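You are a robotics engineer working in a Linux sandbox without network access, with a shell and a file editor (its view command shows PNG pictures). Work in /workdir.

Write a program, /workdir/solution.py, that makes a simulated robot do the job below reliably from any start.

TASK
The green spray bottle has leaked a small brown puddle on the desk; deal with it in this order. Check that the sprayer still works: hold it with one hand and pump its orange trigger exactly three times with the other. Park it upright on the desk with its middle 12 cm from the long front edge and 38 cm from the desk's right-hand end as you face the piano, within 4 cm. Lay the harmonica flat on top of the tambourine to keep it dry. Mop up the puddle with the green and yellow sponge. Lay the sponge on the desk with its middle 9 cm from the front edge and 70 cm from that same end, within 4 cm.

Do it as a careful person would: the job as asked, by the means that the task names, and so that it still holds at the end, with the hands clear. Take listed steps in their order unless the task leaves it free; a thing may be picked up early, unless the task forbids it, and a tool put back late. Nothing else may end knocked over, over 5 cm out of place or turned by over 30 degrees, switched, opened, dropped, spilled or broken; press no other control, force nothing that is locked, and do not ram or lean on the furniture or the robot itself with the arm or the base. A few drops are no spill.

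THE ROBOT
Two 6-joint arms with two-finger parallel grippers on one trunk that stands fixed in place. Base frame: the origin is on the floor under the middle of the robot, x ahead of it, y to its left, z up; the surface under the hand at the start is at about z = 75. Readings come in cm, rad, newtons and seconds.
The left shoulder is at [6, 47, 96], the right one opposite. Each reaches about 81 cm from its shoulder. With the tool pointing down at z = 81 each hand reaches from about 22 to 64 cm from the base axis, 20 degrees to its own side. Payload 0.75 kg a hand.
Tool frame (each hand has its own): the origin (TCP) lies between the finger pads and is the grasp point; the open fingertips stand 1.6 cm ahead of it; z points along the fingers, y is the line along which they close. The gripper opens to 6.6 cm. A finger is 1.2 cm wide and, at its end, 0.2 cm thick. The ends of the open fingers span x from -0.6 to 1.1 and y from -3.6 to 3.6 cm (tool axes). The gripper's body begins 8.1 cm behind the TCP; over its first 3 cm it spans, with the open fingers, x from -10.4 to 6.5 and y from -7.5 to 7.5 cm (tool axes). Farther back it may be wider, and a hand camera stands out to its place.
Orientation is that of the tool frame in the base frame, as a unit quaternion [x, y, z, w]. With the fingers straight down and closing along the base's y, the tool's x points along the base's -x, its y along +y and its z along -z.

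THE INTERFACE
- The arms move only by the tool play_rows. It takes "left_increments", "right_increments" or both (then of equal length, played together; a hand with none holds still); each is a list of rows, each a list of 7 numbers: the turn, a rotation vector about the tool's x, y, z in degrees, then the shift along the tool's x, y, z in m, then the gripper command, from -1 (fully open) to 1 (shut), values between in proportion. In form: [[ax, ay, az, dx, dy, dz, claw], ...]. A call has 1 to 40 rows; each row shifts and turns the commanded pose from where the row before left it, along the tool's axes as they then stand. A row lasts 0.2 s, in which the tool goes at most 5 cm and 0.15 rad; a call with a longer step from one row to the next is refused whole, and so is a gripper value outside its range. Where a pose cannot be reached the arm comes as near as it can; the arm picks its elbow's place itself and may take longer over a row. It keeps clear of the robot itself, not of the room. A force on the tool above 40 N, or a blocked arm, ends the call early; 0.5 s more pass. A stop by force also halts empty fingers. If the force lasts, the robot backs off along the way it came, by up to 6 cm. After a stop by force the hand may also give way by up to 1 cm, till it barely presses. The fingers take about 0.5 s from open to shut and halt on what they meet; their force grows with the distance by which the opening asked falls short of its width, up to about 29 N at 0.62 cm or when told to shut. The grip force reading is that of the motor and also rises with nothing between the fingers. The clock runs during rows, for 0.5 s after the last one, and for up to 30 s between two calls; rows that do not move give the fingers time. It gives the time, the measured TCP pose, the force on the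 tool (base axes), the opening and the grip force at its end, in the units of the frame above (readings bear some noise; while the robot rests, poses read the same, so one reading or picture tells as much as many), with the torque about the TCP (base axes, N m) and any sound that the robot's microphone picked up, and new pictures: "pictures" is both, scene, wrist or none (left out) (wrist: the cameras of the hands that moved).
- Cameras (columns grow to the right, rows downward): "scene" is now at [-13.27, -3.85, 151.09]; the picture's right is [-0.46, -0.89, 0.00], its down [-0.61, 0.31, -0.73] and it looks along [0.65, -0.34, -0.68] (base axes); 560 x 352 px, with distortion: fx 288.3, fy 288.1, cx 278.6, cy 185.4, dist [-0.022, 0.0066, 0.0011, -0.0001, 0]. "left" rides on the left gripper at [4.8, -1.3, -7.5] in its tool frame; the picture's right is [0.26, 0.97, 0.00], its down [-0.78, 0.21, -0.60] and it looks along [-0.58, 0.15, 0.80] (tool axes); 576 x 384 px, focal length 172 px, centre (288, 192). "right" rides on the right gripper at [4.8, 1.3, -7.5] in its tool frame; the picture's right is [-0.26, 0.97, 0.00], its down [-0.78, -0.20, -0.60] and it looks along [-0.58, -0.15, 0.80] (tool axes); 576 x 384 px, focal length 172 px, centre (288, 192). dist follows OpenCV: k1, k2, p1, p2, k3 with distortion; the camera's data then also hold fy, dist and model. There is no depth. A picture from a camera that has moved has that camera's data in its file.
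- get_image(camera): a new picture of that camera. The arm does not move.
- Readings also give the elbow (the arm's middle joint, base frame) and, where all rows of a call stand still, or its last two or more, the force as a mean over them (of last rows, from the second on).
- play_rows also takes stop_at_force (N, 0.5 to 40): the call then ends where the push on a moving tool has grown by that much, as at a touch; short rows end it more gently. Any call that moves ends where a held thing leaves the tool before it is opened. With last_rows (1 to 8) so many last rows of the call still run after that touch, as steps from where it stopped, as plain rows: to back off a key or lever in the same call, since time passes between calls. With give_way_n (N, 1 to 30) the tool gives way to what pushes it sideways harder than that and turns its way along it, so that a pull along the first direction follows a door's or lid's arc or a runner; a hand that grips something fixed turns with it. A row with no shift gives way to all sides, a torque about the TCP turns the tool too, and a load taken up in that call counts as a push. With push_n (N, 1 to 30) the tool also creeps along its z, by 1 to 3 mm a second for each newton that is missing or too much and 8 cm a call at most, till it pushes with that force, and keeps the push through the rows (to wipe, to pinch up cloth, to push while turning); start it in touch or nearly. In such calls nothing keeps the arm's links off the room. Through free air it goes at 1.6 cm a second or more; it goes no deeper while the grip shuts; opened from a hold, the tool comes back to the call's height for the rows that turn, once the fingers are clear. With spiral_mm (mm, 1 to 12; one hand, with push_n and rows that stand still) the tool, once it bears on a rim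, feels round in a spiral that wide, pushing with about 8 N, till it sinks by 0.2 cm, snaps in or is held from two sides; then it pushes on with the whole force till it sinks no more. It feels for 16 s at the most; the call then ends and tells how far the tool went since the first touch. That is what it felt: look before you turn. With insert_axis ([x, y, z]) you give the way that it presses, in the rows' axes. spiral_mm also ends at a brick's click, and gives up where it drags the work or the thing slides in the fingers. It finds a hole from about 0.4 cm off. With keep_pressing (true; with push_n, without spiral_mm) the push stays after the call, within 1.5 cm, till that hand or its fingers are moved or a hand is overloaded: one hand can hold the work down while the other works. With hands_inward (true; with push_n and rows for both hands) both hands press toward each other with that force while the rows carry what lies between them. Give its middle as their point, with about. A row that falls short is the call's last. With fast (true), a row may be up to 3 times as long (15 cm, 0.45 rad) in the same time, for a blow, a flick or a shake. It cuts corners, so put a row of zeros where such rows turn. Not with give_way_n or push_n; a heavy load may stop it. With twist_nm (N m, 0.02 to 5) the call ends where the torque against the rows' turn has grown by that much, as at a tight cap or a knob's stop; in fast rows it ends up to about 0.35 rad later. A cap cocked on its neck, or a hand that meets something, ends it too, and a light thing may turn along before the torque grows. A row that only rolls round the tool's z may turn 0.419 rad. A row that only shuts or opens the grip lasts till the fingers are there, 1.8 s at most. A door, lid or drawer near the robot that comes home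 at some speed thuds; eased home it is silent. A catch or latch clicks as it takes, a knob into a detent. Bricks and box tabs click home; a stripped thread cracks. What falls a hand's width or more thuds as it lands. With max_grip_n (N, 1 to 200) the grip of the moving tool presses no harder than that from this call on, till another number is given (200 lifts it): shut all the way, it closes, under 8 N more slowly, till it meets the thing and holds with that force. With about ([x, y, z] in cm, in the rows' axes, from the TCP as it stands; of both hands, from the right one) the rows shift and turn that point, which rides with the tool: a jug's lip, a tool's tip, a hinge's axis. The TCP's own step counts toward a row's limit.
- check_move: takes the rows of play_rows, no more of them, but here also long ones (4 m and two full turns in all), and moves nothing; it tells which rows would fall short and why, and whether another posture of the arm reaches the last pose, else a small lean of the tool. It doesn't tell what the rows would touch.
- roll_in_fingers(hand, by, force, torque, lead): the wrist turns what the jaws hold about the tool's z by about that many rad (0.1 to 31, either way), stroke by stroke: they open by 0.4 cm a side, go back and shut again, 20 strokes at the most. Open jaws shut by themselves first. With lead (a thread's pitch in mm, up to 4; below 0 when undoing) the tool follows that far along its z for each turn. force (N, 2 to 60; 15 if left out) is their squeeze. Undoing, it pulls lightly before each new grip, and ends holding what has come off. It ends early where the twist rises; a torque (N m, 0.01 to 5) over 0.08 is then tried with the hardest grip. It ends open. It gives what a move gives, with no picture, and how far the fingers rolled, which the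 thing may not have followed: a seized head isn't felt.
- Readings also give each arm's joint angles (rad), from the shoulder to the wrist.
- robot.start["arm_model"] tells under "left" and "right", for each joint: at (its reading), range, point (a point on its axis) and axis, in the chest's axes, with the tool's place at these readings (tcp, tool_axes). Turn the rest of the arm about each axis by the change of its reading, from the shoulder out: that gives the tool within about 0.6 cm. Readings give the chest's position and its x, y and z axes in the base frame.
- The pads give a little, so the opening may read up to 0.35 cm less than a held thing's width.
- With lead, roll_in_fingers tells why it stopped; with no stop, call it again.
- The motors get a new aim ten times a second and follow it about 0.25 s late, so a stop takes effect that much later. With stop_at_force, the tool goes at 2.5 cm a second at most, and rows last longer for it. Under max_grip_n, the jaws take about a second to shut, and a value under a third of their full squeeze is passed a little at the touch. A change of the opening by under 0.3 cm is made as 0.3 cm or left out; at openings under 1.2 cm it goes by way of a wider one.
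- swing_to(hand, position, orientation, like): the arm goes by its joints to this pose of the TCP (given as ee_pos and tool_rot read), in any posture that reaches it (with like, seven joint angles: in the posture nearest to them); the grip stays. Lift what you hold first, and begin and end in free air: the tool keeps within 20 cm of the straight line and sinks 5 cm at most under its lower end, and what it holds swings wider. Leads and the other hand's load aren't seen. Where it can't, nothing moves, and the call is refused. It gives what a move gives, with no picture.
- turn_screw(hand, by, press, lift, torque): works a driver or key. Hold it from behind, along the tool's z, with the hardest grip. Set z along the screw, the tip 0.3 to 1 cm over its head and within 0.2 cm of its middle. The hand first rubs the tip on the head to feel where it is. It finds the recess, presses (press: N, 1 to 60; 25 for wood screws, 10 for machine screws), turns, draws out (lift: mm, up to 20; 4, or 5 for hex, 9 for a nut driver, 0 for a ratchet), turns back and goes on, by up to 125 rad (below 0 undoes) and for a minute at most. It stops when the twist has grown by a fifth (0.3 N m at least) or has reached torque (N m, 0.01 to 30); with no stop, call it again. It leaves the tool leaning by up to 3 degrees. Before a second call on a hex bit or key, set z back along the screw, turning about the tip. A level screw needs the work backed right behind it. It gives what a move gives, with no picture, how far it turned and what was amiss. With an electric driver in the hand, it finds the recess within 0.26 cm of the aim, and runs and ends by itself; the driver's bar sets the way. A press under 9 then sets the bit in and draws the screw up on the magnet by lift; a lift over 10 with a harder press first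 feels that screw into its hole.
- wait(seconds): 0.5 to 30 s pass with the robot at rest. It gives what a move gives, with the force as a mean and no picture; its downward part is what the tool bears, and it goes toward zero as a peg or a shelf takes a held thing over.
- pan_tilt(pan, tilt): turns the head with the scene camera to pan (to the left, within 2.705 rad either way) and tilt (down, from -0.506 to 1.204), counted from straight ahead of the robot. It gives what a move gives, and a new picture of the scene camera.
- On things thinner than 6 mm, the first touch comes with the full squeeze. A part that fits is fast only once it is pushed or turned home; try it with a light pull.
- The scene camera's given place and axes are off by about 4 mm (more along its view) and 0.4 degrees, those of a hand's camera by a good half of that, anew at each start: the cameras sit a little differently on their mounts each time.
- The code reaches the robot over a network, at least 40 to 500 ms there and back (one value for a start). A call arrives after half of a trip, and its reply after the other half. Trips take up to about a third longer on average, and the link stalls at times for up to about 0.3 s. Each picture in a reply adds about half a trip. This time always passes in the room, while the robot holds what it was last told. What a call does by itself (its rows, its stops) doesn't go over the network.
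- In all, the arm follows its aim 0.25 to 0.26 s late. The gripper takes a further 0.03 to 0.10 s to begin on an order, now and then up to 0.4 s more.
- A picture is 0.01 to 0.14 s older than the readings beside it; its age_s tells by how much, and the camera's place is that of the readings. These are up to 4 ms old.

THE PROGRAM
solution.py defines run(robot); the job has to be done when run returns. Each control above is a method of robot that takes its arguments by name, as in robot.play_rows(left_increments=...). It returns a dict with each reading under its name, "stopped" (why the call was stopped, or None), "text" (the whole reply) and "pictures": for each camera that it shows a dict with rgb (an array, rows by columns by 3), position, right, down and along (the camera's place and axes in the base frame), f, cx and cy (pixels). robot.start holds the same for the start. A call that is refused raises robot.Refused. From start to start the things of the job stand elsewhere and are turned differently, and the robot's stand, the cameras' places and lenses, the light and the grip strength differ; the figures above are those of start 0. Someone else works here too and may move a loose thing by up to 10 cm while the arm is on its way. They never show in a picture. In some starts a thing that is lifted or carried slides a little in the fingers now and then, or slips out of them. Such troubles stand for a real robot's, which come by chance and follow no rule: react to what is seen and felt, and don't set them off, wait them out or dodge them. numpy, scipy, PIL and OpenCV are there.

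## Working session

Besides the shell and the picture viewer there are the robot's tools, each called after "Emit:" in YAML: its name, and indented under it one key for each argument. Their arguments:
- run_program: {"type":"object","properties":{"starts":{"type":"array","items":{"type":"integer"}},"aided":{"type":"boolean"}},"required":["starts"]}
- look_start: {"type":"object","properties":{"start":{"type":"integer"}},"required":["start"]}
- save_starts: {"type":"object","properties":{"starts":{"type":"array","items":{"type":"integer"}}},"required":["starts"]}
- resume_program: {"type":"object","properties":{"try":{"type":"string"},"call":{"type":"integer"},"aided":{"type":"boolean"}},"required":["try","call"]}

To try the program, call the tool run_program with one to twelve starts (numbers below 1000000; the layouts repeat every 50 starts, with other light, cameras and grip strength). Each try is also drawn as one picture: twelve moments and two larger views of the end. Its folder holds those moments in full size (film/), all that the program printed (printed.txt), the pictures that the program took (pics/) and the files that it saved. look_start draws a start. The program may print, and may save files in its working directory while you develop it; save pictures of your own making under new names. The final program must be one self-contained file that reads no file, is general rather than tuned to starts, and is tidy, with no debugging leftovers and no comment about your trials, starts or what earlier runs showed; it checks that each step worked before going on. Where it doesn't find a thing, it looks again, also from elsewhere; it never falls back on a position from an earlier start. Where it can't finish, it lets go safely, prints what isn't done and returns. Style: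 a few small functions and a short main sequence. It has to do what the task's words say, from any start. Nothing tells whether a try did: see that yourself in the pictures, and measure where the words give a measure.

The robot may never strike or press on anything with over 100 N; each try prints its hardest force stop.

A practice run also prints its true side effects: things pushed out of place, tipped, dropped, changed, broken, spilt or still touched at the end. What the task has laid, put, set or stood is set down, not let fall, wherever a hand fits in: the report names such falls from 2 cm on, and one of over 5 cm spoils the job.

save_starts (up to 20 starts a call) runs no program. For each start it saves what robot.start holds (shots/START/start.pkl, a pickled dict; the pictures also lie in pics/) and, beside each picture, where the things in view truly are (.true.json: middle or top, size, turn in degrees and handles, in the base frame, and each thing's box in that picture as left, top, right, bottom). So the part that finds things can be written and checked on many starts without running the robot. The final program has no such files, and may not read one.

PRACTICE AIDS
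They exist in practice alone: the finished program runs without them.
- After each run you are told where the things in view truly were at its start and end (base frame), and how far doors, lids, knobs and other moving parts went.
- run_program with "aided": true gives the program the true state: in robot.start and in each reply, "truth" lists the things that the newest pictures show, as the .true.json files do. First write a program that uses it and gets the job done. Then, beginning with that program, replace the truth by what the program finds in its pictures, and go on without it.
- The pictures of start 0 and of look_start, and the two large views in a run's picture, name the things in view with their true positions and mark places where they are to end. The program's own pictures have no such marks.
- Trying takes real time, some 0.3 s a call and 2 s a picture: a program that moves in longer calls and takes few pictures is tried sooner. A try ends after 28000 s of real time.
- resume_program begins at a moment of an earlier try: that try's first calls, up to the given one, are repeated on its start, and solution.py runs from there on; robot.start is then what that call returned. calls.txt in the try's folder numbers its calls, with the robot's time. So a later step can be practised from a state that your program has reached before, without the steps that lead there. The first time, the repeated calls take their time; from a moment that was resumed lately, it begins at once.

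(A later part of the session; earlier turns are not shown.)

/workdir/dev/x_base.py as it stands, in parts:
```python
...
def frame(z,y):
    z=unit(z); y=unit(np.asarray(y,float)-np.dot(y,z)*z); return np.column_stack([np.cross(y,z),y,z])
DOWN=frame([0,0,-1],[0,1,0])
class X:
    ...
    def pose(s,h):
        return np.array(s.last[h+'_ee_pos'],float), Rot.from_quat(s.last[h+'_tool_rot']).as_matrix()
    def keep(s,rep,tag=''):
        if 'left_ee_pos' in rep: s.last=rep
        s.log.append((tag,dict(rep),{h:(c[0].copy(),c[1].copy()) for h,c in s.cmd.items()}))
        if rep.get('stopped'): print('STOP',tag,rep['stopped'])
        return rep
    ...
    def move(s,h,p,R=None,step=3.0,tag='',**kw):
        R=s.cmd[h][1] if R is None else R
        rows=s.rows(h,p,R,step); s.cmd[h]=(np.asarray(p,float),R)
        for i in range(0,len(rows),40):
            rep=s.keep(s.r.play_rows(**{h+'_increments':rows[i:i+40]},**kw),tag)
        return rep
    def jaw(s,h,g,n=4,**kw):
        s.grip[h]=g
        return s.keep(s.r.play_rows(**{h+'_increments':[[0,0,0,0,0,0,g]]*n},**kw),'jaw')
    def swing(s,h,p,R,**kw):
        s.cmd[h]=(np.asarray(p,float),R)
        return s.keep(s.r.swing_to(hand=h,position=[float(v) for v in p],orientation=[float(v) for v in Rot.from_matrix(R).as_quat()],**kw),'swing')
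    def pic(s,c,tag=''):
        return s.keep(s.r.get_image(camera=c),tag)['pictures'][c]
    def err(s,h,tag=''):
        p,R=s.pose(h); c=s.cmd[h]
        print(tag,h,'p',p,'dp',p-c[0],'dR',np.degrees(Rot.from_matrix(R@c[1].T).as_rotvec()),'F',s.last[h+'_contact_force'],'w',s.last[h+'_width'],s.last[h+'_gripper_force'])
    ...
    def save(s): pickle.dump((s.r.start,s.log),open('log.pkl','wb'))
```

Emit:
run_program:
  starts: [0]
  aided: true

```text
start 0: the program ran to its end; ended at 21 s after 20 calls; force stops 0; side effects: none; picture: runs/003_start0/film.png
truly, at the start (base frame, cm): plant mister middle [37.6, -18.0, 86.2], turned -168.0 degrees; desk front strip top [36.5, 45.0, 75.0], turned -90.0 degrees; harmonica middle [47.0, -5.0, 76.0], turned -90.0 degrees; tambourine middle [60.5, -19.1, 77.4], turned -90.0 degrees; sponge middle [43.1, 16.6, 76.6]; water jug middle [58.0, -42.0, 82.2], turned 110.0 degrees; wireless headphones middle [61.0, 7.0, 78.7], turned -90.0 degrees
truly, at the end (base frame, cm): plant mister middle [37.6, -18.0, 86.2], turned -168.0 degrees; plant mister trigger middle [40.6, -17.4, 93.0], turned to -0.0 degrees (shut 0.0, open 20.0); desk front strip top [36.5, 45.0, 75.0], turned -90.0 degrees; harmonica middle [47.0, -5.0, 76.0], turned -90.0 degrees; tambourine middle [60.5, -19.1, 77.4], turned -90.0 degrees; sponge middle [43.1, 16.6, 76.6]; wireless headphones middle [61.0, 7.0, 78.7], turned -90.0 degrees; lid middle [52.2, -65.8, 96.0], turned -90.0 degrees; water jug middle [58.0, -42.0, 82.2], turned 110.0 degrees; pencil middle [75.5, -13.5, 75.4], turned -97.0 degrees; water bottle middle [52.2, -65.8, 85.6], turned -90.0 degrees
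truly, parts that move: plant mister trigger turns from 0 (shut) to 20 (open) degrees: -0 at the start, -0 to -0 on the way, -0 at the end
orque: [-0.1, 0.08, 0.02]
left_width: 6.59
left_gripper_force: 0.1
left_joint angles: [1.066, 0.363, 0.0, 1.084, 0.0, 1.71, 1.065]
left_elbow: [13.9, 32.81, 121.91]
right_ee_pos: [35.37, -21.96, 112.0]
right_tool_rot: [-0.001, 1.0, -0.004, -0.004]
right_contact_force: [-10.7, -10.5, -11.8]
right_wrist_torque: [0.26, -0.23, 0.04]
right_width: 6.59
right_gripper_force: 0.0
right_joint angles: [0.707, 0.124, 0.0, 1.215, 0.0, 1.815, 0.703]
right_elbow: [13.28, -40.79, 125.01]
right joints allow a turn about the tool's z of: [2.269, -3.665]
chest position: [0.0, -0.0, 95.99]
chest axes: [[1.0, 0.0, 0.0], [0.0, 1.0, 0.0], [0.0, 0.0, 1.0]]
head pan, tilt: [-0.478, 0.752] ['stopped', 'text', 'clock', 'left_ee_pos', 'left_tool_rot', 'left_contact_force', 'left_wrist_torque', 'left_width', 'left_gripper_force', 'left_joint angles', 'left_elbow', 'right_ee_pos', 'right_tool_rot', 'right_contact_force', 'right_wrist_torque', 'right_width', 'right_gripper_force', 'right_joint angles', 'right_elbow', "right joints allow a turn about the tool's z of", 'chest position', 'chest axes', 'head pan, tilt', 'truth', 'pictures']
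 right p [ 25.1  -45.11 111.8 ] dp [ 0.1  -0.11 -0.2 ] dR [ 0.46 -0.11 -0.11] F [10.9, 1.8, 8.0] w 6.59 0.0
 left p [ 28.36  34.98 111.7 ] dp [ 0.36 -0.02 -0.3 ] dR [-0.46  0.46  0.11] F [10.5, -6.3, 6.6] w 6.59 0.2
['stopped', 'text', 'clock', 'left_ee_pos', 'left_tool_rot', 'left_contact_force', 'left_wrist_torque', 'left_width', 'left_gripper_force', 'left_joint angles', 'left_elbow', 'right_ee_pos', 'right_tool_rot', 'right_contact_force', 'right_wrist_torque', 'right_width', 'right_gripper_force', 'right_joint angles', 'right_elbow', 'chest position', 'chest axes', 'head pan, tilt', 'truth', 'pictures']
['stopped', 'text', 'taken', 'truth', 'pictures'] taken
[[ 0.    0.98  0.21]
 [-0.    0.21 -0.98]
 [-1.   -0.    0.  ]]
 left p [ 32.24   6.69 106.37] dp [-0.16  0.24  0.17] dR [ 0.05  0.06 -0.  ] F [-8.0, 7.5, 1.2] w 6.59 0.1
 left p [33.29  1.57 94.46] dp [-0.15  0.01  0.26] dR [-0.06  0.05 -0.12] F [-6.8, 8.5, 6.3] w 6.59 0.1
 left p [34.9  -6.06 94.7 ] dp [-0.21  0.2   0.5 ] dR [-0.37 -0.33 -0.12] F [-6.4, 12.1, 4.2] w 6.59 0.1
 left p [ 36.06 -10.87  94.55] dp [-0.08  0.28  0.35] dR [-0.37 -0.33 -0.12] F [-8.2, 13.2, 4.9] w 6.59 0.1
 left p [ 36.11 -11.02  95.97] dp [-0.03  0.13 -2.23] dR [ 1.45  1.02 -0.  ] F [0.0, -1.0, -8.9] w 6.59 0.1
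 left p [ 36.13 -10.97  88.55] dp [-0.01  0.18  0.35] dR [ 0.18 -0.04 -0.  ] F [-7.9, 12.7, 7.8] w 6.59 0.1
```

```bash
cd /workdir; ls runs/003_start0 runs/003_start0/pics; head -8 runs/003_start0/printed.txt | cut -c1-250; cat runs/003_start0/calls.txt | cut -c1-200; python3 -c "
import pickle,cv2,numpy as np
st,log=pickle.load(open('runs/003_start0/log.pkl','rb'))
ims=[r['pictures']['left']['rgb'] for t,r,c in log if t=='side']
sc=[r['pictures']['scene']['rgb'] for t,r,c in log if t in('s','scene')]
ims.append(cv2.resize(sc[1],(576,384)))
m=np.vstack([np.hstack(ims[i*3:i*3+3]) for i in range(2)])
cv2.imwrite('tmp/a.png',m[...,::-1])
cv2.imwrite('tmp/b.png',cv2.resize(sc[0],None,fx=2.5,fy=2.5,interpolation=cv2.INTER_CUBIC)[...,::-1])
print(log[-5][1]['text'][:600])
"
```

```text
runs/003_start0:
calls.txt
film
film.png
log.pkl
pics
printed.txt
solution.py

runs/003_start0/pics:
000_left.json
000_left.png
000_right.json
000_right.png
000_scene.json
000_scene.png
008_scene.json
008_scene.png
009_left.json
009_left.png
013_left.json
013_left.png
015_left.json
015_left.png
017_left.json
017_left.png
019_left.json
019_left.png
021_left.json
021_left.png
022_scene.json
022_scene.png
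<class 'list'> [{'name': 'plant mister', 'centre': [37.6, -18.0, 86.2], 'size': [9.9, 5.2, 22.5], 'yaw': -168.0, 'tilt': 0, 'foot_top_z': [75.0, 97.5]}, {'name': 'desk front strip', 'top': [36.5, 45.0, 75.0], 'size': [216.0, 23.0], 'yaw': -90.0}, {'n
zero left p [ 28.13   7.02 105.61] dp [-0.03  0.07  0.02] dR [0.11 0.11 0.  ] F [-3.0, 4.9, -1.2] w 6.59 0.1
zero left p [ 28.13   7.01 105.62] dp [-0.03  0.06  0.03] dR [0.11 0.11 0.  ] F [-2.3, 3.1, -1.7] w 6.59 0.1
zero left p [ 28.13   7.01 105.62] dp [-0.03  0.06  0.03] dR [0.11 0.11 0.  ] F [-2.0, 4.2, -1.0] w 6.59 0.1
 right p [ 35.37 -21.96 112.  ] dp [-0.13  0.04  0.  ] dR [0.   0.   0.11] F [-10.7, -10.5, -11.8] w 6.59 0.0
clock: 4.4
left_ee_pos: [28.13, 7.01, 105.62]
left_tool_rot: [0.0, 1.0, 0.007, -0.004]
1 1.0 s play_rows
2 1.9 s play_rows
3 2.9 s play_rows
4 4.4 s play_rows
5 6.9 s play_rows
6 9.4 s play_rows
7 10.7 s pan_tilt
8 10.7 s get_image
9 14.7 s play_rows
10 16.2 s play_rows
11 16.3 s get_image
12 17.5 s play_rows
13 17.5 s get_image
14 18.5 s play_rows
15 18.5 s get_image
16 19.5 s play_rows
17 19.6 s get_image
18 20.9 s play_rows
19 21.0 s get_image
20 21.1 s get_image
clock: 19.5
left_ee_pos: [36.11, -11.02, 95.97]
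left_tool_rot: [0.448, 0.56, -0.442, 0.539]
left_contact_force: [0.0, -1.0, -8.9]
left_wrist_torque: [-0.35, -0.01, -0.08]
left_width: 6.59
left_gripper_force: 0.1
left_joint angles: [0.977, 0.674, 0.0, 1.59, 2.557, 0.75, -2.691]
left_elbow: [19.1, 27.6, 115.7]
right_ee_pos: [24.93, -45.2, 111.73]
right_tool_rot: [0.001, 1.0, 0.004, -0.001]
right_contact_force: [5.8, 1.5, 2.1]
right_wrist_torque: [0.0, -0.16, -0.06]
right_width: 6.59
right_gripper_force: 0.0
right_joint angles: [0.086, -0.536, 0.0, 1.876, 0.01, 1.803, 0.089]
right_elbow: [-4.11, 
```

View /workdir/tmp/a.png

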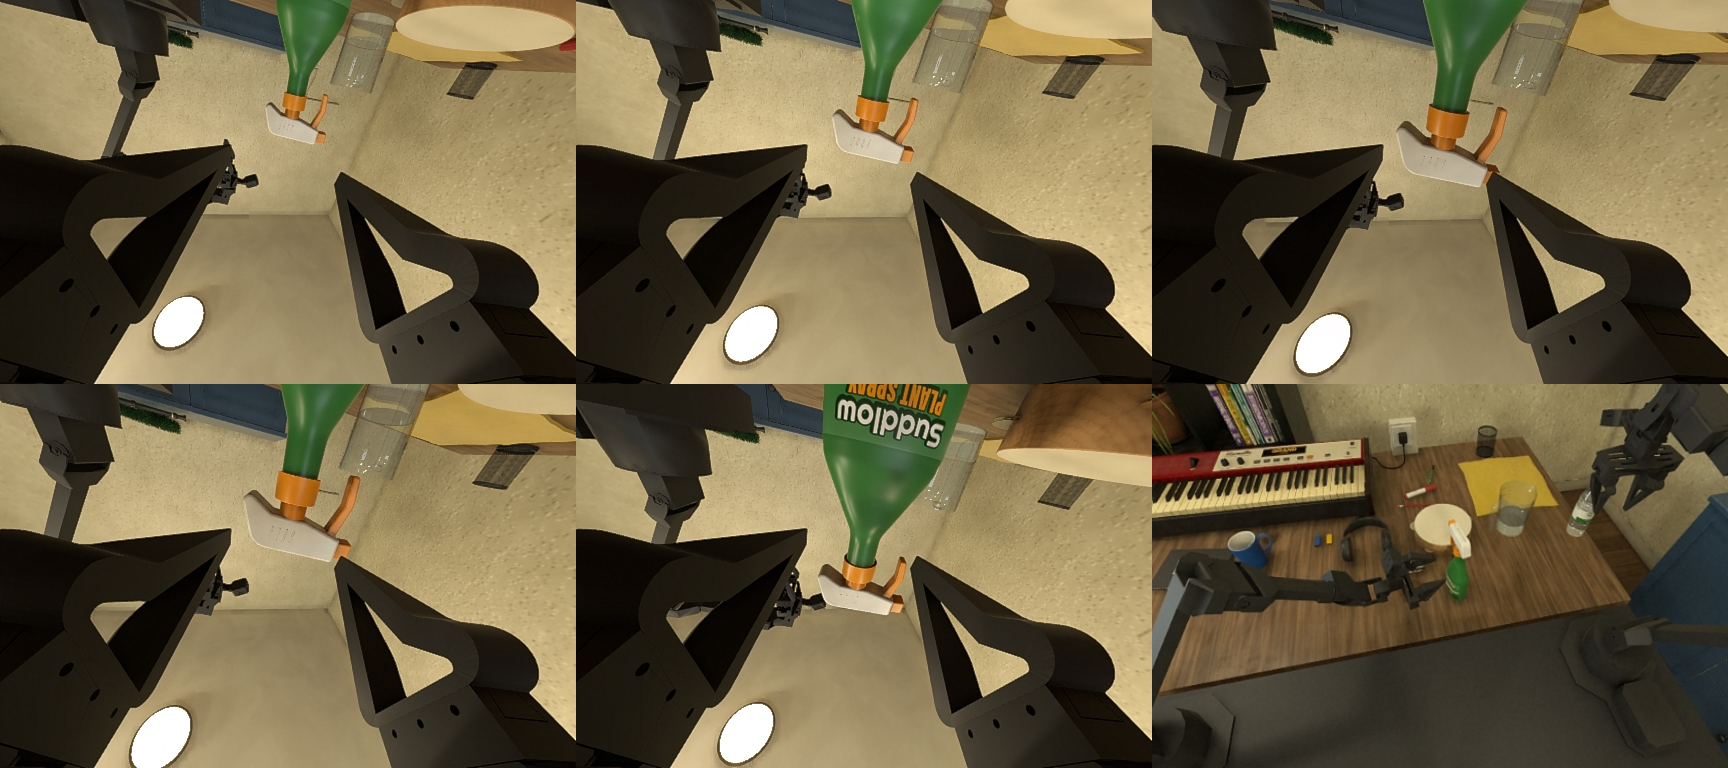

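View /workdir/tmp/b.png

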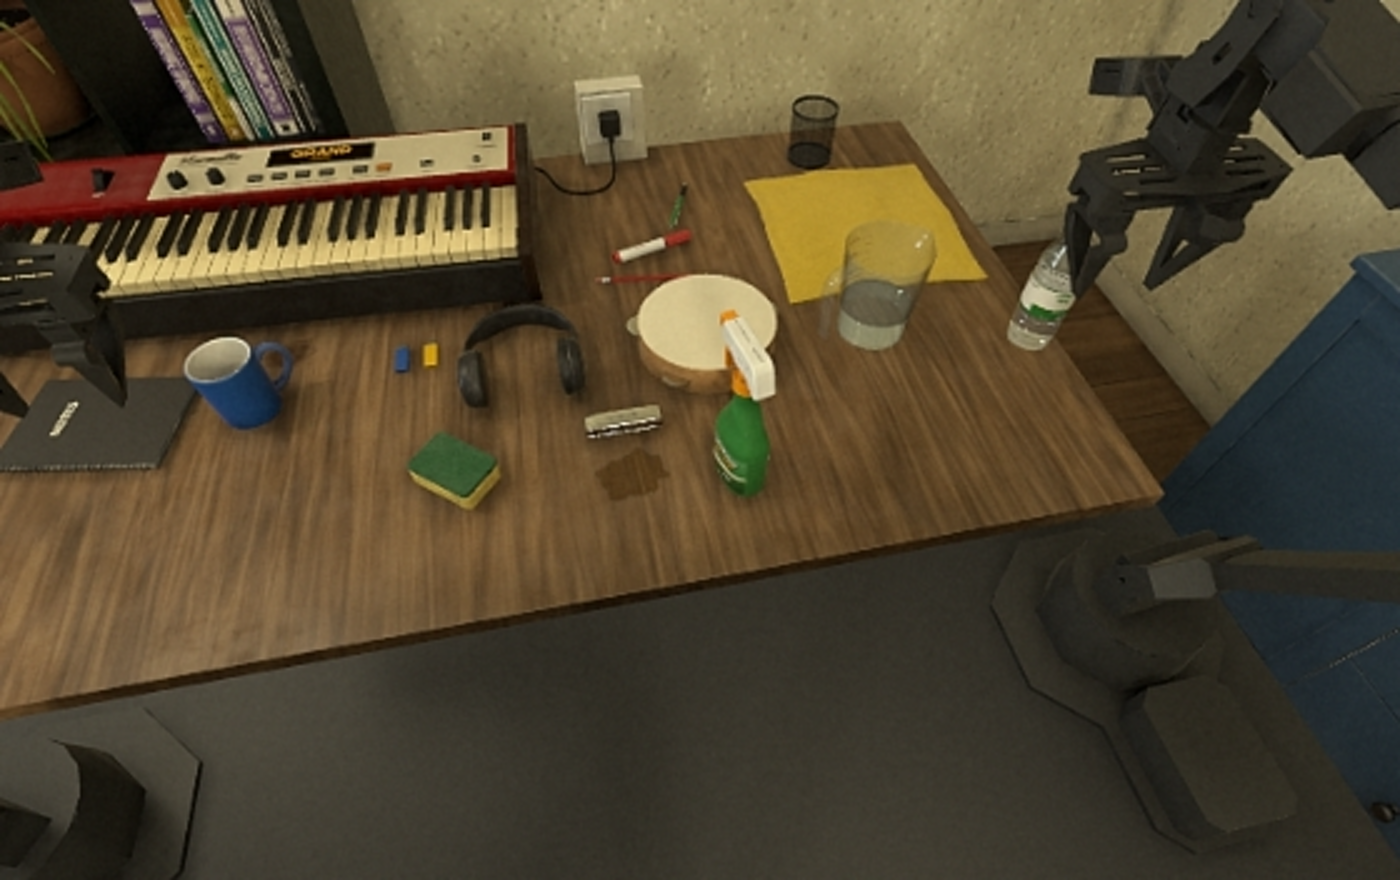

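```bash
cd /workdir; cat > dev/viz.py <<'EOF'
import pickle,cv2,numpy as np
np.set_printoptions(precision=2, suppress=True, linewidth=160)
def project(p,P):
    d=np.asarray(P,float)-p['position']; z=d@p['along']; u=d@p['right']/z; v=d@p['down']/z
    if 'dist' in p:
        k1,k2,p1,p2,k3=p['dist']; r=u*u+v*v; g=1+k1*r+k2*r*r+k3*r**3
        u,v=u*g+2*p1*u*v+p2*(r+2*u*u),v*g+p1*(r+2*v*v)+2*p2*u*v
    return np.stack([p['f']*u+p['cx'],p.get('fy',p['f'])*v+p['cy']],-1)
def rect(p,o,ex,ey,xr,yr,s,grid=1):
    X,Y=np.meshgrid(np.arange(xr[0],xr[1],1/s),np.arange(yr[1],yr[0],-1/s))
    uv=project(p,np.asarray(o)+X[...,None]*ex+Y[...,None]*ey).astype(np.float32)
    im=cv2.remap(p['rgb'],uv[...,0],uv[...,1],cv2.INTER_CUBIC)
    if grid:
      o=im.copy()
      for x in range(int(np.ceil(xr[0]/grid)*grid),int(xr[1]),grid):
        c=int((x-xr[0])*s); cv2.line(o,(c,0),(c,im.shape[0]),(0,255,255),1); cv2.putText(im,str(x),(c+1,10),0,0.35,(255,255,255))
      for y in range(int(np.ceil(yr[0]/grid)*grid),int(yr[1]),grid):
        c=int((yr[1]-y)*s); cv2.line(o,(0,c),(im.shape[1],c),(0,255,255),1); cv2.putText(im,str(y),(1,c-1),0,0.35,(255,255,255))
      im=cv2.addWeighted(im,0.75,o,0.25,0)
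    return im
def montage(ims,n,path):
    h=max(i.shape[0] for i in ims); w=max(i.shape[1] for i in ims)
    ims=[cv2.copyMakeBorder(i,0,h-i.shape[0],0,w-i.shape[1],0) for i in ims]
    while len(ims)%n: ims.append(np.zeros_like(ims[0]))
    cv2.imwrite(path,np.vstack([np.hstack(ims[i:i+n]) for i in range(0,len(ims),n)])[...,::-1])
EOF
python3 -c "
import sys; sys.path.insert(0,'dev')
from viz import *
st,log=pickle.load(open('runs/003_start0/log.pkl','rb'))
ps=[r['pictures']['left'] for t,r,c in log if t=='side']
a=np.radians(-168); f=-np.array([np.cos(a),np.sin(a),0])
montage([rect(p,[37.6,-18,0],f,np.array([0,0,1.]),(-7,7),(79,100),36) for p in [ps[1],ps[3],ps[4]]],3,'tmp/a.png')
"
```

```text
(no output)
```

View /workdir/tmp/a.png

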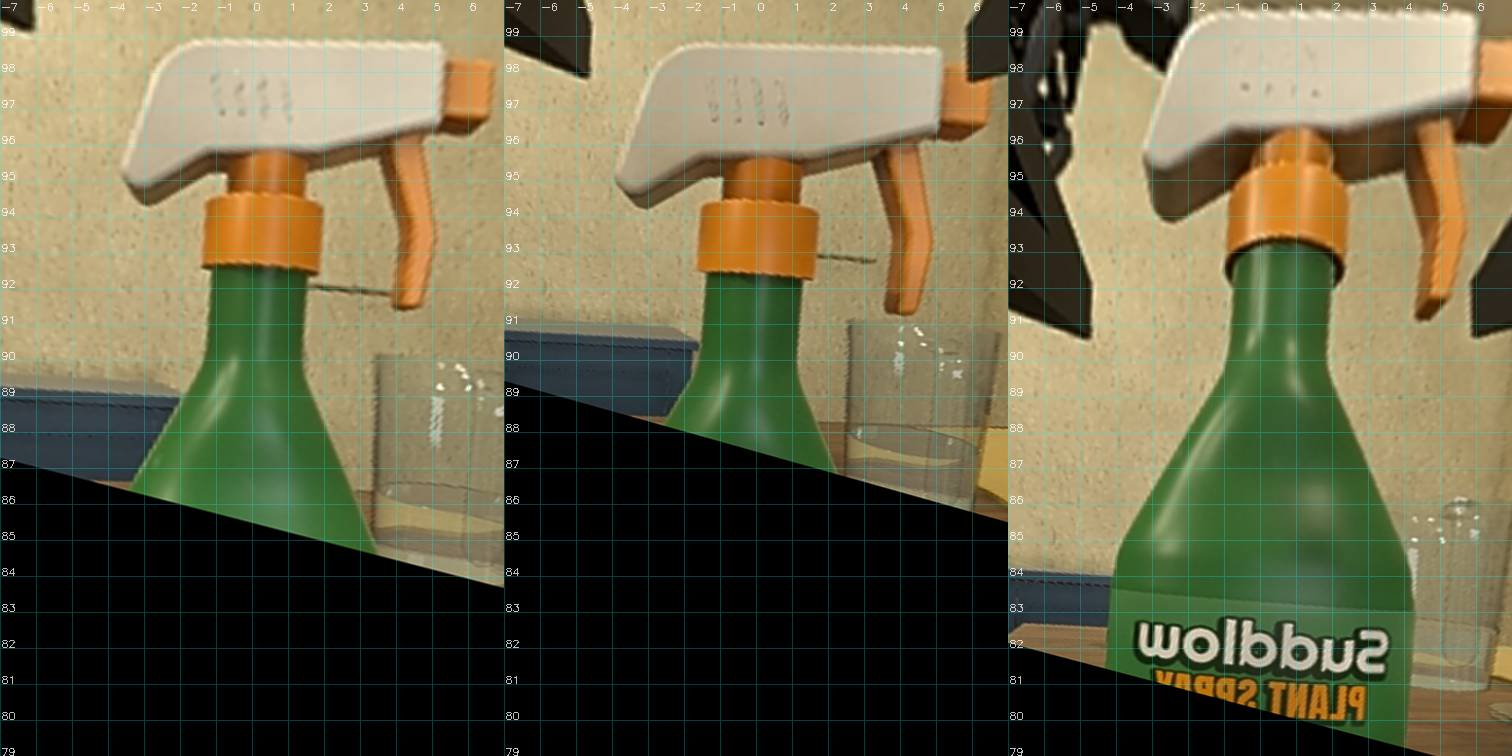

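```bash
cd /workdir; cat > dev/e2.py <<'EOF'
def run(robot):
    x=X(robot)
    x.move('right',[35.5,-22,112]); x.move('right',[25,-45,112],DOWN)
    x.move('left',[28,35,112],DOWN)
    x.keep(robot.pan_tilt(pan=-0.2,tilt=0.95),'scene')
    R=frame([0.2,-1,0],[1,0.2,0]) 
    R=frame([1,-0.3,0],np.cross([0,0,1],[1,-0.3,0]))
    x.swing('left',[30,5,100],R,like=[1.2,0.6,0,1.6,-1.2,-1.2,1.0]); x.err('left','swing'); print(x.last['left_joint angles'])
    x.move('left',[30,5,94]); x.err('left','down')
    x.move('left',[30,5,98]); x.err('left','up4')
    for i in range(3):
        x.keep(robot.wait(seconds=0.5)); x.err('left','wait')
    for i in range(2):
        x.jaw('left',-1,3); x.err('left','zero')
    for ax in range(3):
        out=[]
        for sg in (1,1,1,1,1,-1,-1,-1,-1,-1,-1,-1,-1,1,1,1):
            p=x.cmd['left'][0].copy(); p[ax]+=0.3*sg
            x.move('left',p); out.append((round(p[ax],1),round(x.pose('left')[0][ax]-p[ax],2)))
        print(ax,' '.join(f'{a}:{b}' for a,b in out))
    x.swing('left',[30,20,100],DOWN,like=[0.8,0.3,0,1.4,0,1.4,0.8]); x.err('left','swing')
    for p,yaw in [([40,17,95],0),([40,17,88],0),([40,17,88],-45),([40,17,88],-90),([40,17,88],-135),([40,17,88],45),([40,17,88],90),([30,25,90],0),([35,0,90],0),([45,10,90],0)]:
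        x.move('left',p,Rot.from_euler('z',yaw,degrees=True).as_matrix()@DOWN); x.err('left',str(yaw)); x.pic('left','cal')
    x.move('left',[28,35,112],DOWN)
    for p,yaw in [([32,-20,106],0),([35,-18,104],45),([35,-18,104],90),([35,-18,104],135),([35,-18,104],-45),([35,-18,104],-90),([30,-35,104],0),([30,-35,90],0),([40,-35,90],0)]:
        x.move('right',p,Rot.from_euler('z',yaw,degrees=True).as_matrix()@DOWN); x.err('right',str(yaw)); x.pic('right','cal')
    x.save()
EOF
cat dev/x_base.py dev/e2.py > solution.py
```

```text
(no output)
```

Emit:
run_program:
  starts: [0]
  aided: true

```text
start 0: the program ran to its end; ended at 110 s after 100 calls; force stops 0; side effects: none; picture: runs/004_start0/film.png
truly, at the start (base frame, cm): plant mister middle [37.6, -18.0, 86.2], turned -168.0 degrees; desk front strip top [36.5, 45.0, 75.0], turned -90.0 degrees; harmonica middle [47.0, -5.0, 76.0], turned -90.0 degrees; tambourine middle [60.5, -19.1, 77.4], turned -90.0 degrees; sponge middle [43.1, 16.6, 76.6]; water jug middle [58.0, -42.0, 82.2], turned 110.0 degrees; wireless headphones middle [61.0, 7.0, 78.7], turned -90.0 degrees
truly, at the end (base frame, cm): plant mister middle [37.6, -18.0, 86.2], turned -168.0 degrees; plant mister trigger middle [40.6, -17.4, 93.0], turned to -0.0 degrees (shut 0.0, open 20.0); desk front strip top [36.5, 45.0, 75.0], turned -90.0 degrees; harmonica middle [47.0, -5.0, 76.0], turned -90.0 degrees; tambourine middle [60.5, -19.1, 77.4], turned -90.0 degrees; sponge middle [43.1, 16.6, 76.6]; water jug middle [58.0, -42.0, 82.2], turned 110.0 degrees; water bottle middle [52.2, -65.8, 85.6], turned -90.0 degrees; pencil middle [75.5, -13.5, 75.4], turned -97.0 degrees
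truly, parts that move: plant mister trigger turns from 0 (shut) to 20 (open) degrees: -0 at the start, -0 to -0 on the way, -0 at the end; g six piano key turns from 0 (shut) to 2 (open) degrees: -0 at the start, -0 to -0 on the way, -0 at the end; f six piano key turns from 0 (shut) to 2 (open) degrees: -0 at the start, -0 to -0 on the way, -0 at the end; a six piano key turns from 0 (shut) to 2 (open) degrees: -0 at the start, -0 to -0 on the way, -0 at the end; e six piano key turns from 0 (shut) to 2 (open) degrees: -0 at the start, -0 to -0 on the way, -0 at the end; b six piano key turns from 0 (shut) to 2 (open) degrees: -0 at the start, -0 to -0 on the way, -0 at the end; d six piano key turns from 0 (shut) to 2 (open) degrees: -0 at the start, -0 to -0 on the way, -0 at the end; c seven piano key turns from 0 (shut) to 2 (open) degrees: -0 at the start, -0 to -0 on the way, -0 at the end
4 30.0:-0.13
1 5.3:-0.04 5.6:-0.06 5.9:0.0 6.2:-0.11 6.5:0.0 6.2:0.32 5.9:0.38 5.6:0.44 5.3:0.36 5.0:0.41 4.7:0.39 4.4:0.33 4.1:0.48 4.4:0.13 4.7:-0.03 5.0:-0.03
2 98.3:-1.34 98.6:-1.68 98.9:-1.81 99.2:-1.71 99.5:-1.94 99.2:-1.58 98.9:-1.27 98.6:-0.93 98.3:-0.61 98.0:-0.39 97.7:-0.36 97.4:-0.34 97.1:-0.33 97.4:-0.68 97.7:-1.01 98.0:-1.33
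swing left p [29.82 20.01 98.39] dp [-0.18  0.01 -1.61] dR [ 1.83  1.72 -0.34] F [0.0, -1.3, -8.2] w 6.59 0.1
0 left p [39.74 17.32 94.29] dp [-0.26  0.32 -0.71] dR [ 0.69  0.8  -0.11] F [-11.7, 10.3, -2.9] w 6.59 0.1
0 left p [40.08 17.03 87.97] dp [ 0.08  0.03 -0.03] dR [0.34 0.34 0.  ] F [1.2, -1.8, 6.1] w 6.59 0.1
-45 left p [40.04 17.04 87.65] dp [ 0.04  0.04 -0.35] dR [0.24 0.27 0.18] F [3.3, -2.7, 4.8] w 6.59 0.0
-90 left p [39.87 17.1  87.5 ] dp [-0.13  0.1  -0.5 ] dR [0.41 0.57 0.16] F [3.6, -5.1, 4.0] w 6.59 0.0
-135 left p [39.89 17.15 87.48] dp [-0.11  0.15 -0.52] dR [0.4  0.54 0.03] F [-4.6, 3.5, 0.6] w 6.59 0.0
45 left p [39.81 17.23 87.35] dp [-0.19  0.23 -0.65] dR [ 0.72  0.67 -0.33] F [-0.1, 0.7, 1.9] w 6.59 0.1
90 left p [39.81 17.21 87.35] dp [-0.19  0.21 -0.65] dR [ 0.73  0.73 -0.16] F [-3.0, 2.2, 1.6] w 6.59 0.0
0 left p [30.   25.11 88.9 ] dp [ 0.    0.11 -1.1 ] dR [1.37 1.37 0.46] F [11.5, -8.6, -4.0] w 6.59 0.1
0 left p [35.23  0.26 89.28] dp [ 0.23  0.26 -0.72] dR [1.03 0.46 0.  ] F [-14.7, 23.1, -2.5] w 6.59 0.1
0 left p [44.56 10.08 87.39] dp [-0.44  0.08 -2.61] dR [2.29 2.29 0.  ] F [21.4, -19.9, -1.4] w 6.59 0.1
0 right p [ 31.63 -20.56 106.01] dp [-0.37 -0.56  0.01] dR [-0.11  0.23 -0.23] F [-10.1, -10.4, -6.4] w 6.59 0.0
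45 right p [ 34.42 -18.34 104.04] dp [-0.58 -0.34  0.04] dR [-0.11 -0.04 -0.33] F [-12.0, -11.4, -6.3] w 6.59 0.0
90 right p [ 34.8  -18.07 104.01] dp [-0.2  -0.07  0.01] dR [ 0.08 -0.08 -0.49] F [-9.2, -8.0, -4.7] w 6.59 0.0
135 right p [ 34.81 -18.09 104.04] dp [-0.19 -0.09  0.04] dR [ 0.11 -0.04 -0.18] F [-6.2, -4.1, -1.5] w 6.59 0.0
-45 right p [ 34.87 -17.96 104.12] dp [-0.13  0.04  0.12] dR [ 0.27 -0.24  0.44] F [-1.0, -1.3, 0.7] w 6.59 0.0
-90 right p [ 34.89 -17.98 104.1 ] dp [-0.11  0.02  0.1 ] dR [ 0.08 -0.24  0.4 ] F [-6.3, -7.5, -4.3] w 6.59 0.1
0 right p [ 30.11 -34.88 103.89] dp [ 0.11  0.12 -0.11] dR [0.23 0.11 0.  ] F [11.5, 6.7, 3.6] w 6.59 0.0
0 right p [ 30.33 -34.62  90.58] dp [0.33 0.38 0.58] dR [ 0.69 -0.8   0.23] F [2.0, -0.4, 6.9] w 6.59 0.0
0 right p [ 39.62 -34.88  89.94] dp [-0.38  0.12 -0.06] dR [ 0.46 -0.23  0.23] F [-14.2, -4.7, -2.9] w 6.59 0.0
```

```bash
cd /workdir; head -13 runs/004_start0/printed.txt | cut -c1-260;  python3 -c "
import sys; sys.path.insert(0,'dev')
from viz import *
st,log=pickle.load(open('runs/004_start0/log.pkl','rb'))
ps=[list(r['pictures'].values())[0] for t,r,c in log if t=='cal']
sc=[r['pictures']['scene'] for t,r,c in log if t=='scene'][0]
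ims=[rect(p,[0,0,75],np.array([0,-1.,0]),np.array([1.,0,0]),(-35,35),(15,70),6,10) for p in [sc]+ps[:11]]
montage(ims,4,'tmp/a.png')
"
```

```text
swing left p [30.12  4.91 99.8 ] dp [ 0.12 -0.09 -0.2 ] dR [ 0.04  0.24 -0.05] F [0.9, -1.1, 6.1] w 6.59 0.0
[1.435, 0.365, 0.0, 2.028, 1.251, -1.279, -0.702]
down left p [29.97  5.19 93.75] dp [-0.03  0.19 -0.25] dR [0.39 0.43 0.28] F [1.2, -1.8, 5.2] w 6.59 0.0
up4 left p [29.93  5.09 96.1 ] dp [-0.07  0.09 -1.9 ] dR [2.14 0.09 0.11] F [0.0, -7.7, -9.3] w 6.59 0.2
wait left p [29.93  5.09 96.12] dp [-0.07  0.09 -1.88] dR [2.15 0.17 0.12] F [0.3, -8.1, -10.2] w 6.59 0.0
wait left p [29.93  5.1  96.13] dp [-0.07  0.1  -1.87] dR [2.17 0.26 0.11] F [0.4, -8.0, -9.4] w 6.59 0.1
wait left p [29.93  5.1  96.15] dp [-0.07  0.1  -1.85] dR [2.17 0.26 0.11] F [1.9, -7.4, -9.8] w 6.59 0.1
zero left p [29.93  5.09 96.17] dp [-0.07  0.09 -1.83] dR [2.17 0.26 0.11] F [1.4, -7.1, -9.0] w 6.59 0.1
zero left p [29.93  5.09 96.19] dp [-0.07  0.09 -1.81] dR [2.09 0.27 0.03] F [1.2, -7.4, -8.5] w 6.59 0.1
0 30.3:-0.16 30.6:-0.12 30.9:-0.13 31.2:-0.04 31.5:-0.15 31.2:0.05 30.9:0.05 30.6:0.07 30.3:0.08 30.0:0.06 29.7:0.08 29.4:0.02 29.1:-0.02 29.4:-0.2 29.7:-0.14 30.0:-0.13
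1 5.3:-0.04 5.6:-0.06 5.9:0.0 6.2:-0.11 6.5:0.0 6.2:0.32 5.9:0.38 5.6:0.44 5.3:0.36 5.0:0.41 4.7:0.39 4.4:0.33 4.1:0.48 4.4:0.13 4.7:-0.03 5.0:-0.03
2 98.3:-1.34 98.6:-1.68 98.9:-1.81 99.2:-1.71 99.5:-1.94 99.2:-1.58 98.9:-1.27 98.6:-0.93 98.3:-0.61 98.0:-0.39 97.7:-0.36 97.4:-0.34 97.1:-0.33 97.4:-0.68 97.7:-1.01 98.0:-1.33
swing left p [29.82 20.01 98.39] dp [-0.18  0.01 -1.61] dR [ 1.83  1.72 -0.34] F [0.0, -1.3, -8.2] w 6.59 0.1
```

View /workdir/tmp/a.png

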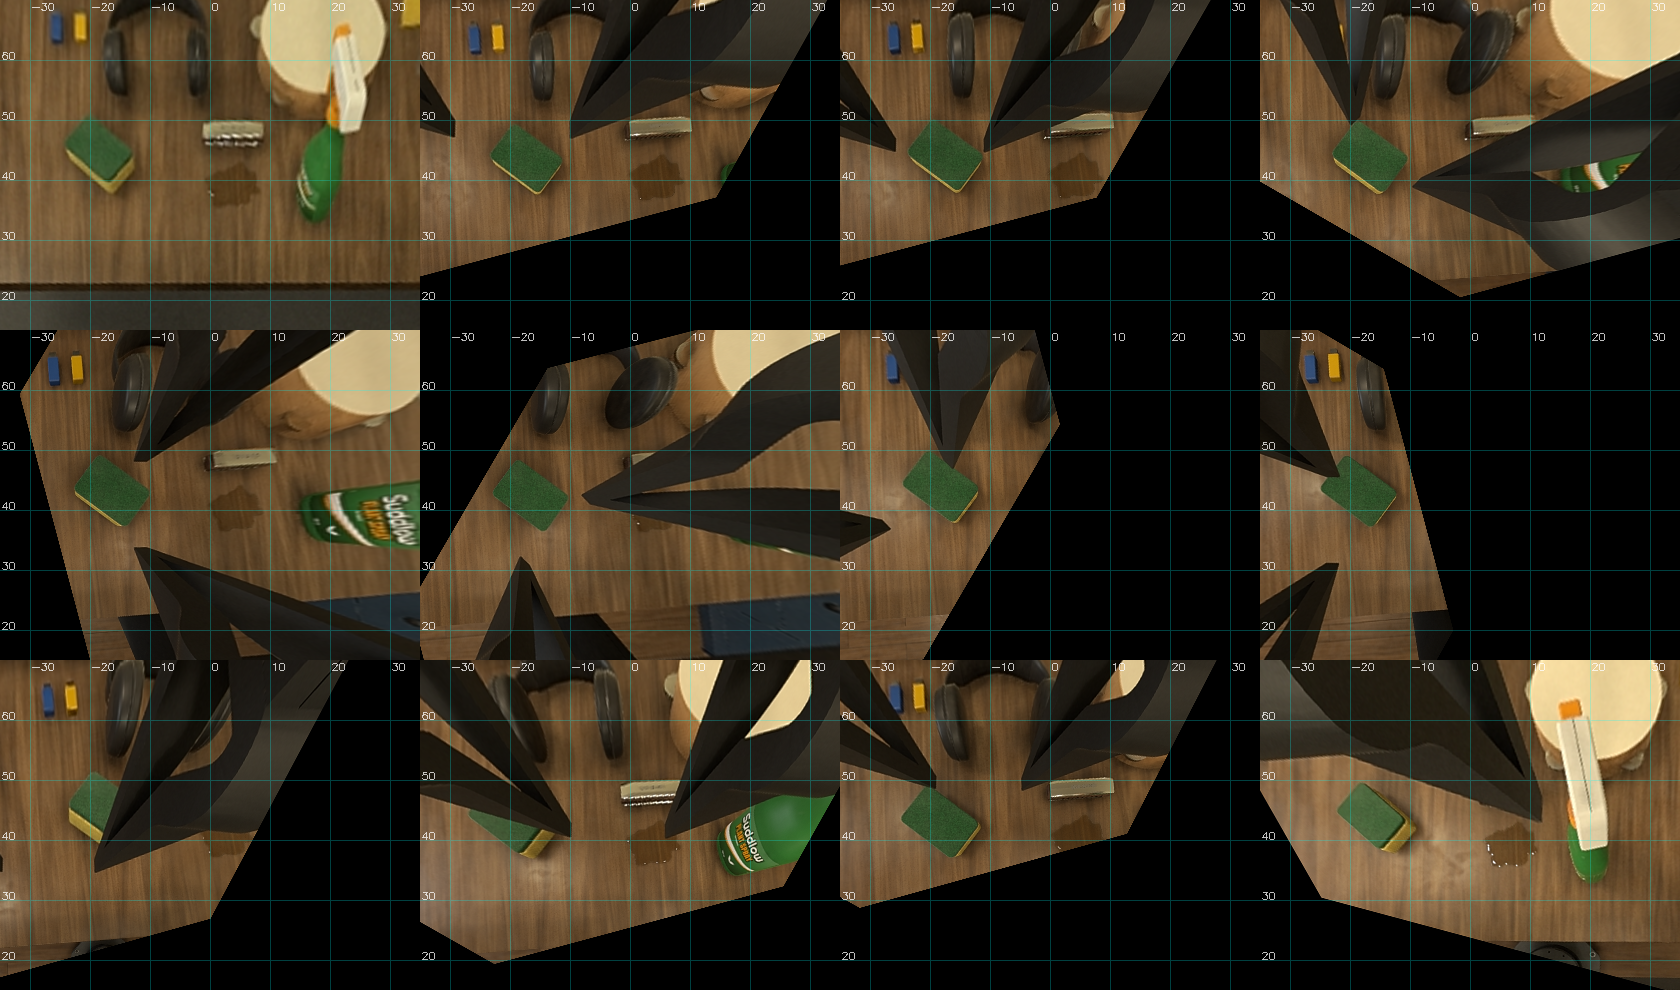

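```bash
cd /workdir; cat > dev/kin.py <<'EOF'
import numpy as np
from scipy.spatial.transform import Rotation as Rot
J=[0,1,3,4,5,6]
class Kin:
    def __init__(s,start,h):
        m=start['arm_model'][h]; C=np.array(start['chest axes']).T; o=np.array(start['chest position'])
        s.at=np.array(m['at'])[J]; s.rng=np.array(m['range'])[J]
        s.pts=np.array(m['point'])[J]@C.T+o; s.ax=np.array(m['axis'])[J]@C.T; s.ax/=np.linalg.norm(s.ax,axis=1)[:,None]
        s.tcp=C@m['tcp']+o; s.R=Rot.from_matrix(C@np.array(m['tool_axes']).T).as_matrix()
    def fk(s,q):
        R=np.eye(3); t=np.zeros(3); P=[];A=[]
        for Rj,p,a in zip(Rot.from_rotvec(s.ax*(q-s.at)[:,None]).as_matrix(),s.pts,s.ax):
            P.append(R@p+t); A.append(R@a); t=t+R@(p-Rj@p); R=R@Rj
        return R@s.tcp+t,R@s.R,np.array(P),np.array(A)
    def ik(s,p,R,q):
        q=np.array(q,float)
        for i in range(50):
            p0,R0,P,A=s.fk(q)
            e=np.r_[p-p0,20*Rot.from_matrix(R@R0.T).as_rotvec()]
            if np.abs(e).max()<1e-3: break
            Jm=np.vstack([np.cross(A,p0-P).T,20*A.T])
            q+=np.clip(np.linalg.solve(Jm.T@Jm+0.01*np.eye(6),Jm.T@e),-.3,.3)
        return q
EOF
python3 -c "
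import sys; sys.path.insert(0,'dev')
from viz import *; from kin import *
st,log=pickle.load(open('runs/004_start0/log.pkl','rb'))
for h in ('left','right'):
  k=Kin(st,h); prev=None;n=0
  for t,r,c in log:
    if h+'_ee_pos' not in r: continue
    q=np.array(r[h+'_joint angles'])[J]; qc=k.ik(*c[h],q)
    if prev is not None and np.abs(qc-prev).max()>0.03:
        print(h[0],np.round(q,2),'move',np.round(np.degrees(qc-prev)).astype(int),'lag',np.round(np.degrees(qc-q),1),np.round(np.abs(k.fk(q)[0]-r[h+'_ee_pos']).max(),2))
    prev=qc
"
```

```text
l [ 0.5  -0.33  1.72  0.01  1.76  0.5 ] move [-32 -40  36   0   3 -32] lag [ 0.2 -0.6  0.2 -0.5  0.4  0.1] 0.02
l [ 1.44  0.36  2.03  1.25 -1.28 -0.7 ] move [  54   40   18   72 -175  -69] lag [ 0.1 -0.3  0.2  0.  -0.4 -0.1] 0.05
l [ 1.44  0.52  2.04  1.22 -1.34 -0.54] move [ 0  9  0 -2 -3  9] lag [-0.  -0.  -0.3 -0.5 -0.1  0.1] 0.02
l [ 1.44  0.45  2.04  1.24 -1.31 -0.64] move [ 0 -6  0  1  2 -6] lag [-0.2 -2.5 -0.3  0.   0.4 -0.4] 0.06
l [0.85 0.06 1.76 0.   1.37 0.84] move [-34 -22 -17 -71 153  85] lag [-0.1 -2.  -0.8 -0.1  0.3  0.2] 0.04
l [0.72 0.36 1.46 0.   1.33 0.72] move [ -7  19 -17   0  -2  -7] lag [ 0.1 -0.2 -1.   0.   0.2  0.2] 0.04
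l [0.72 0.44 1.56 0.   1.14 0.72] move [  0   4   7   0 -11   0] lag [ 0.1 -0.4  0.5  0.  -0.5  0.2] 0.03
l [ 0.72  0.45  1.57  0.    1.14 -0.06] move [  0   0   0   0   0 -45] lag [ 0.1 -0.6  0.1  0.   0.  -0.1] 0.08
l [ 0.72  0.45  1.57  0.    1.13 -0.85] move [  0   0   0   0   0 -45] lag [ 0.  -0.6 -0.2 -0.   0.1 -0.1] 0.07
l [ 0.72  0.45  1.57  0.    1.13 -1.63] move [  0   0   0   0   0 -45] lag [ 0.1 -0.6 -0.2 -0.   0.1  0. ] 0.05
l [ 0.72  0.45  1.57 -0.    1.13  1.5 ] move [  0   0   0   0   0 180] lag [-0.  -0.6 -0.4  0.2  0.1  0.2] 0.02
l [ 0.72  0.45  1.57 -0.    1.13  2.29] move [ 0  0  0  0  0 45] lag [-0.  -0.7 -0.3  0.2  0.1  0. ] 0.03
l [0.74 0.08 2.08 0.   1.02 0.75] move [  1 -23  30   0  -7 -89] lag [ 0.1 -2.2  0.4  0.  -0.1 -0.4] 0.02
l [ 1.01  0.8   0.88 -0.    1.48  1.01] move [ 16  43 -69   0  26  16] lag [ 0.3 -1.1  0.6  0.2 -0.7  0.3] 0.07
l [ 0.76  0.77  1.   -0.    1.42  0.76] move [-15  -4   7   0  -3 -15] lag [-0.3 -3.2  0.7  0.2 -0.7 -0.3] 0.03
l [ 0.51 -0.32  1.73 -0.    1.75  0.51] move [-15 -60  40   0  20 -15] lag [-0.5 -1.3 -0.5  0.1  0.5 -0.4] 0.04
r [ 0.09 -0.53  1.87  0.01  1.8   0.1 ] move [-34 -38  37   0   0 -34] lag [ 0.6  0.1 -0.4 -0.4  0.5  0.5] 0.07
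r [0.8  0.03 1.53 0.   1.58 0.8 ] move [ 40  33 -20   0 -13  40] lag [ 0.2  1.2 -1.4 -0.1  0.1  0. ] 0.04
r [ 0.79  0.15  1.44 -0.    1.55  0.01] move [ -1   7  -5   0  -2 -46] lag [-0.3  1.2 -1.7  0.1  0.4 -0.6] 0.06
r [ 0.79  0.16  1.43  0.    1.55 -0.78] move [  0   0   0   0   0 -45] lag [-0.2  0.5 -0.7 -0.   0.3 -0.6] 0.05
r [ 0.79  0.17  1.43  0.    1.55 -1.57] move [  0   0   0   0   0 -45] lag [-0.1  0.4 -0.5 -0.2  0.1 -0.2] 0.06
r [0.79 0.17 1.42 0.   1.55 1.57] move [  0   0   0   0   0 180] lag [-0.1  0.3 -0.3  0.1  0.2  0.2] 0.07
r [0.79 0.17 1.42 0.   1.55 2.35] move [ 0  0  0  0  0 45] lag [-0.1  0.2 -0.2  0.   0.2  0.2] 0.05
r [ 0.46 -0.29  1.95  0.    1.48  0.46] move [ -18  -27   30    0   -4 -108] lag [ 0.  -0.3  0.  -0.3  0.3  0.1] 0.04
r [ 0.47 -0.14  2.28  0.01  0.99  0.46] move [  0   9  20   0 -29   0] lag [-0.1  0.4  0.7 -0.4 -0.2  0.2] 0.07
r [0.34 0.13 1.97 0.01 1.04 0.33] move [ -7  16 -19   0   4  -7] lag [-0.1  0.6 -1.  -0.5  0.8  0.3] 0.04
```

```bash
cd /workdir; python3 -c "
import sys; sys.path.insert(0,'dev')
from viz import *
from scipy.spatial.transform import Rotation as Rot
ims=[]
for s in range(12):
    d=pickle.load(open(f'shots/{s}/start.pkl','rb')); p=d['pictures']['left']
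    R=Rot.from_quat(d['left_tool_rot']).as_matrix(); t=np.array(d['left_ee_pos'])
    if s<5: print(p['f'],p['cx'],p['cy'],R.T@(p['position']-t),R.T@p['along'],d['pictures']['scene']['f'],d['pictures']['scene']['dist'],d['pictures']['scene']['rgb'].shape)
    im=cv2.resize(p['rgb'][120:220,195:385],None,fx=3,fy=3,interpolation=cv2.INTER_CUBIC)
    for P in [(-0.6,3.4,1.6),(1.1,3.4,1.6),(-0.6,-3.4,1.6),(1.1,-3.4,1.6),(0,0,0)]:
        u=(project(p,t+R@P)-[195,120]+.5)*3; cv2.circle(im,tuple(int(v) for v in u),2,(255,0,0),-1)
    ims.append(im)
montage(ims,3,'tmp/a.png')
"
```

```text
171.6 288.0 192.0 [ 4.79 -1.19 -7.53] [-0.58  0.15  0.8 ] 288.3 [-0.02  0.01  0.   -0.    0.  ] (352, 560, 3)
171.6 288.0 192.0 [ 4.74 -1.21 -7.54] [-0.58  0.15  0.8 ] 261.6 [-0.02  0.01  0.   -0.    0.  ] (352, 560, 3)
171.6 288.0 192.0 [ 4.74 -1.19 -7.53] [-0.58  0.15  0.8 ] 281.3 [-0.02  0.01  0.   -0.    0.  ] (352, 560, 3)
171.6 288.0 192.0 [ 4.71 -1.31 -7.55] [-0.58  0.15  0.8 ] 292.1 [-0.02  0.01  0.   -0.    0.  ] (352, 560, 3)
171.6 288.0 192.0 [ 4.83 -1.29 -7.52] [-0.58  0.15  0.8 ] 288.2 [-0.02  0.01  0.   -0.    0.  ] (352, 560, 3)
```

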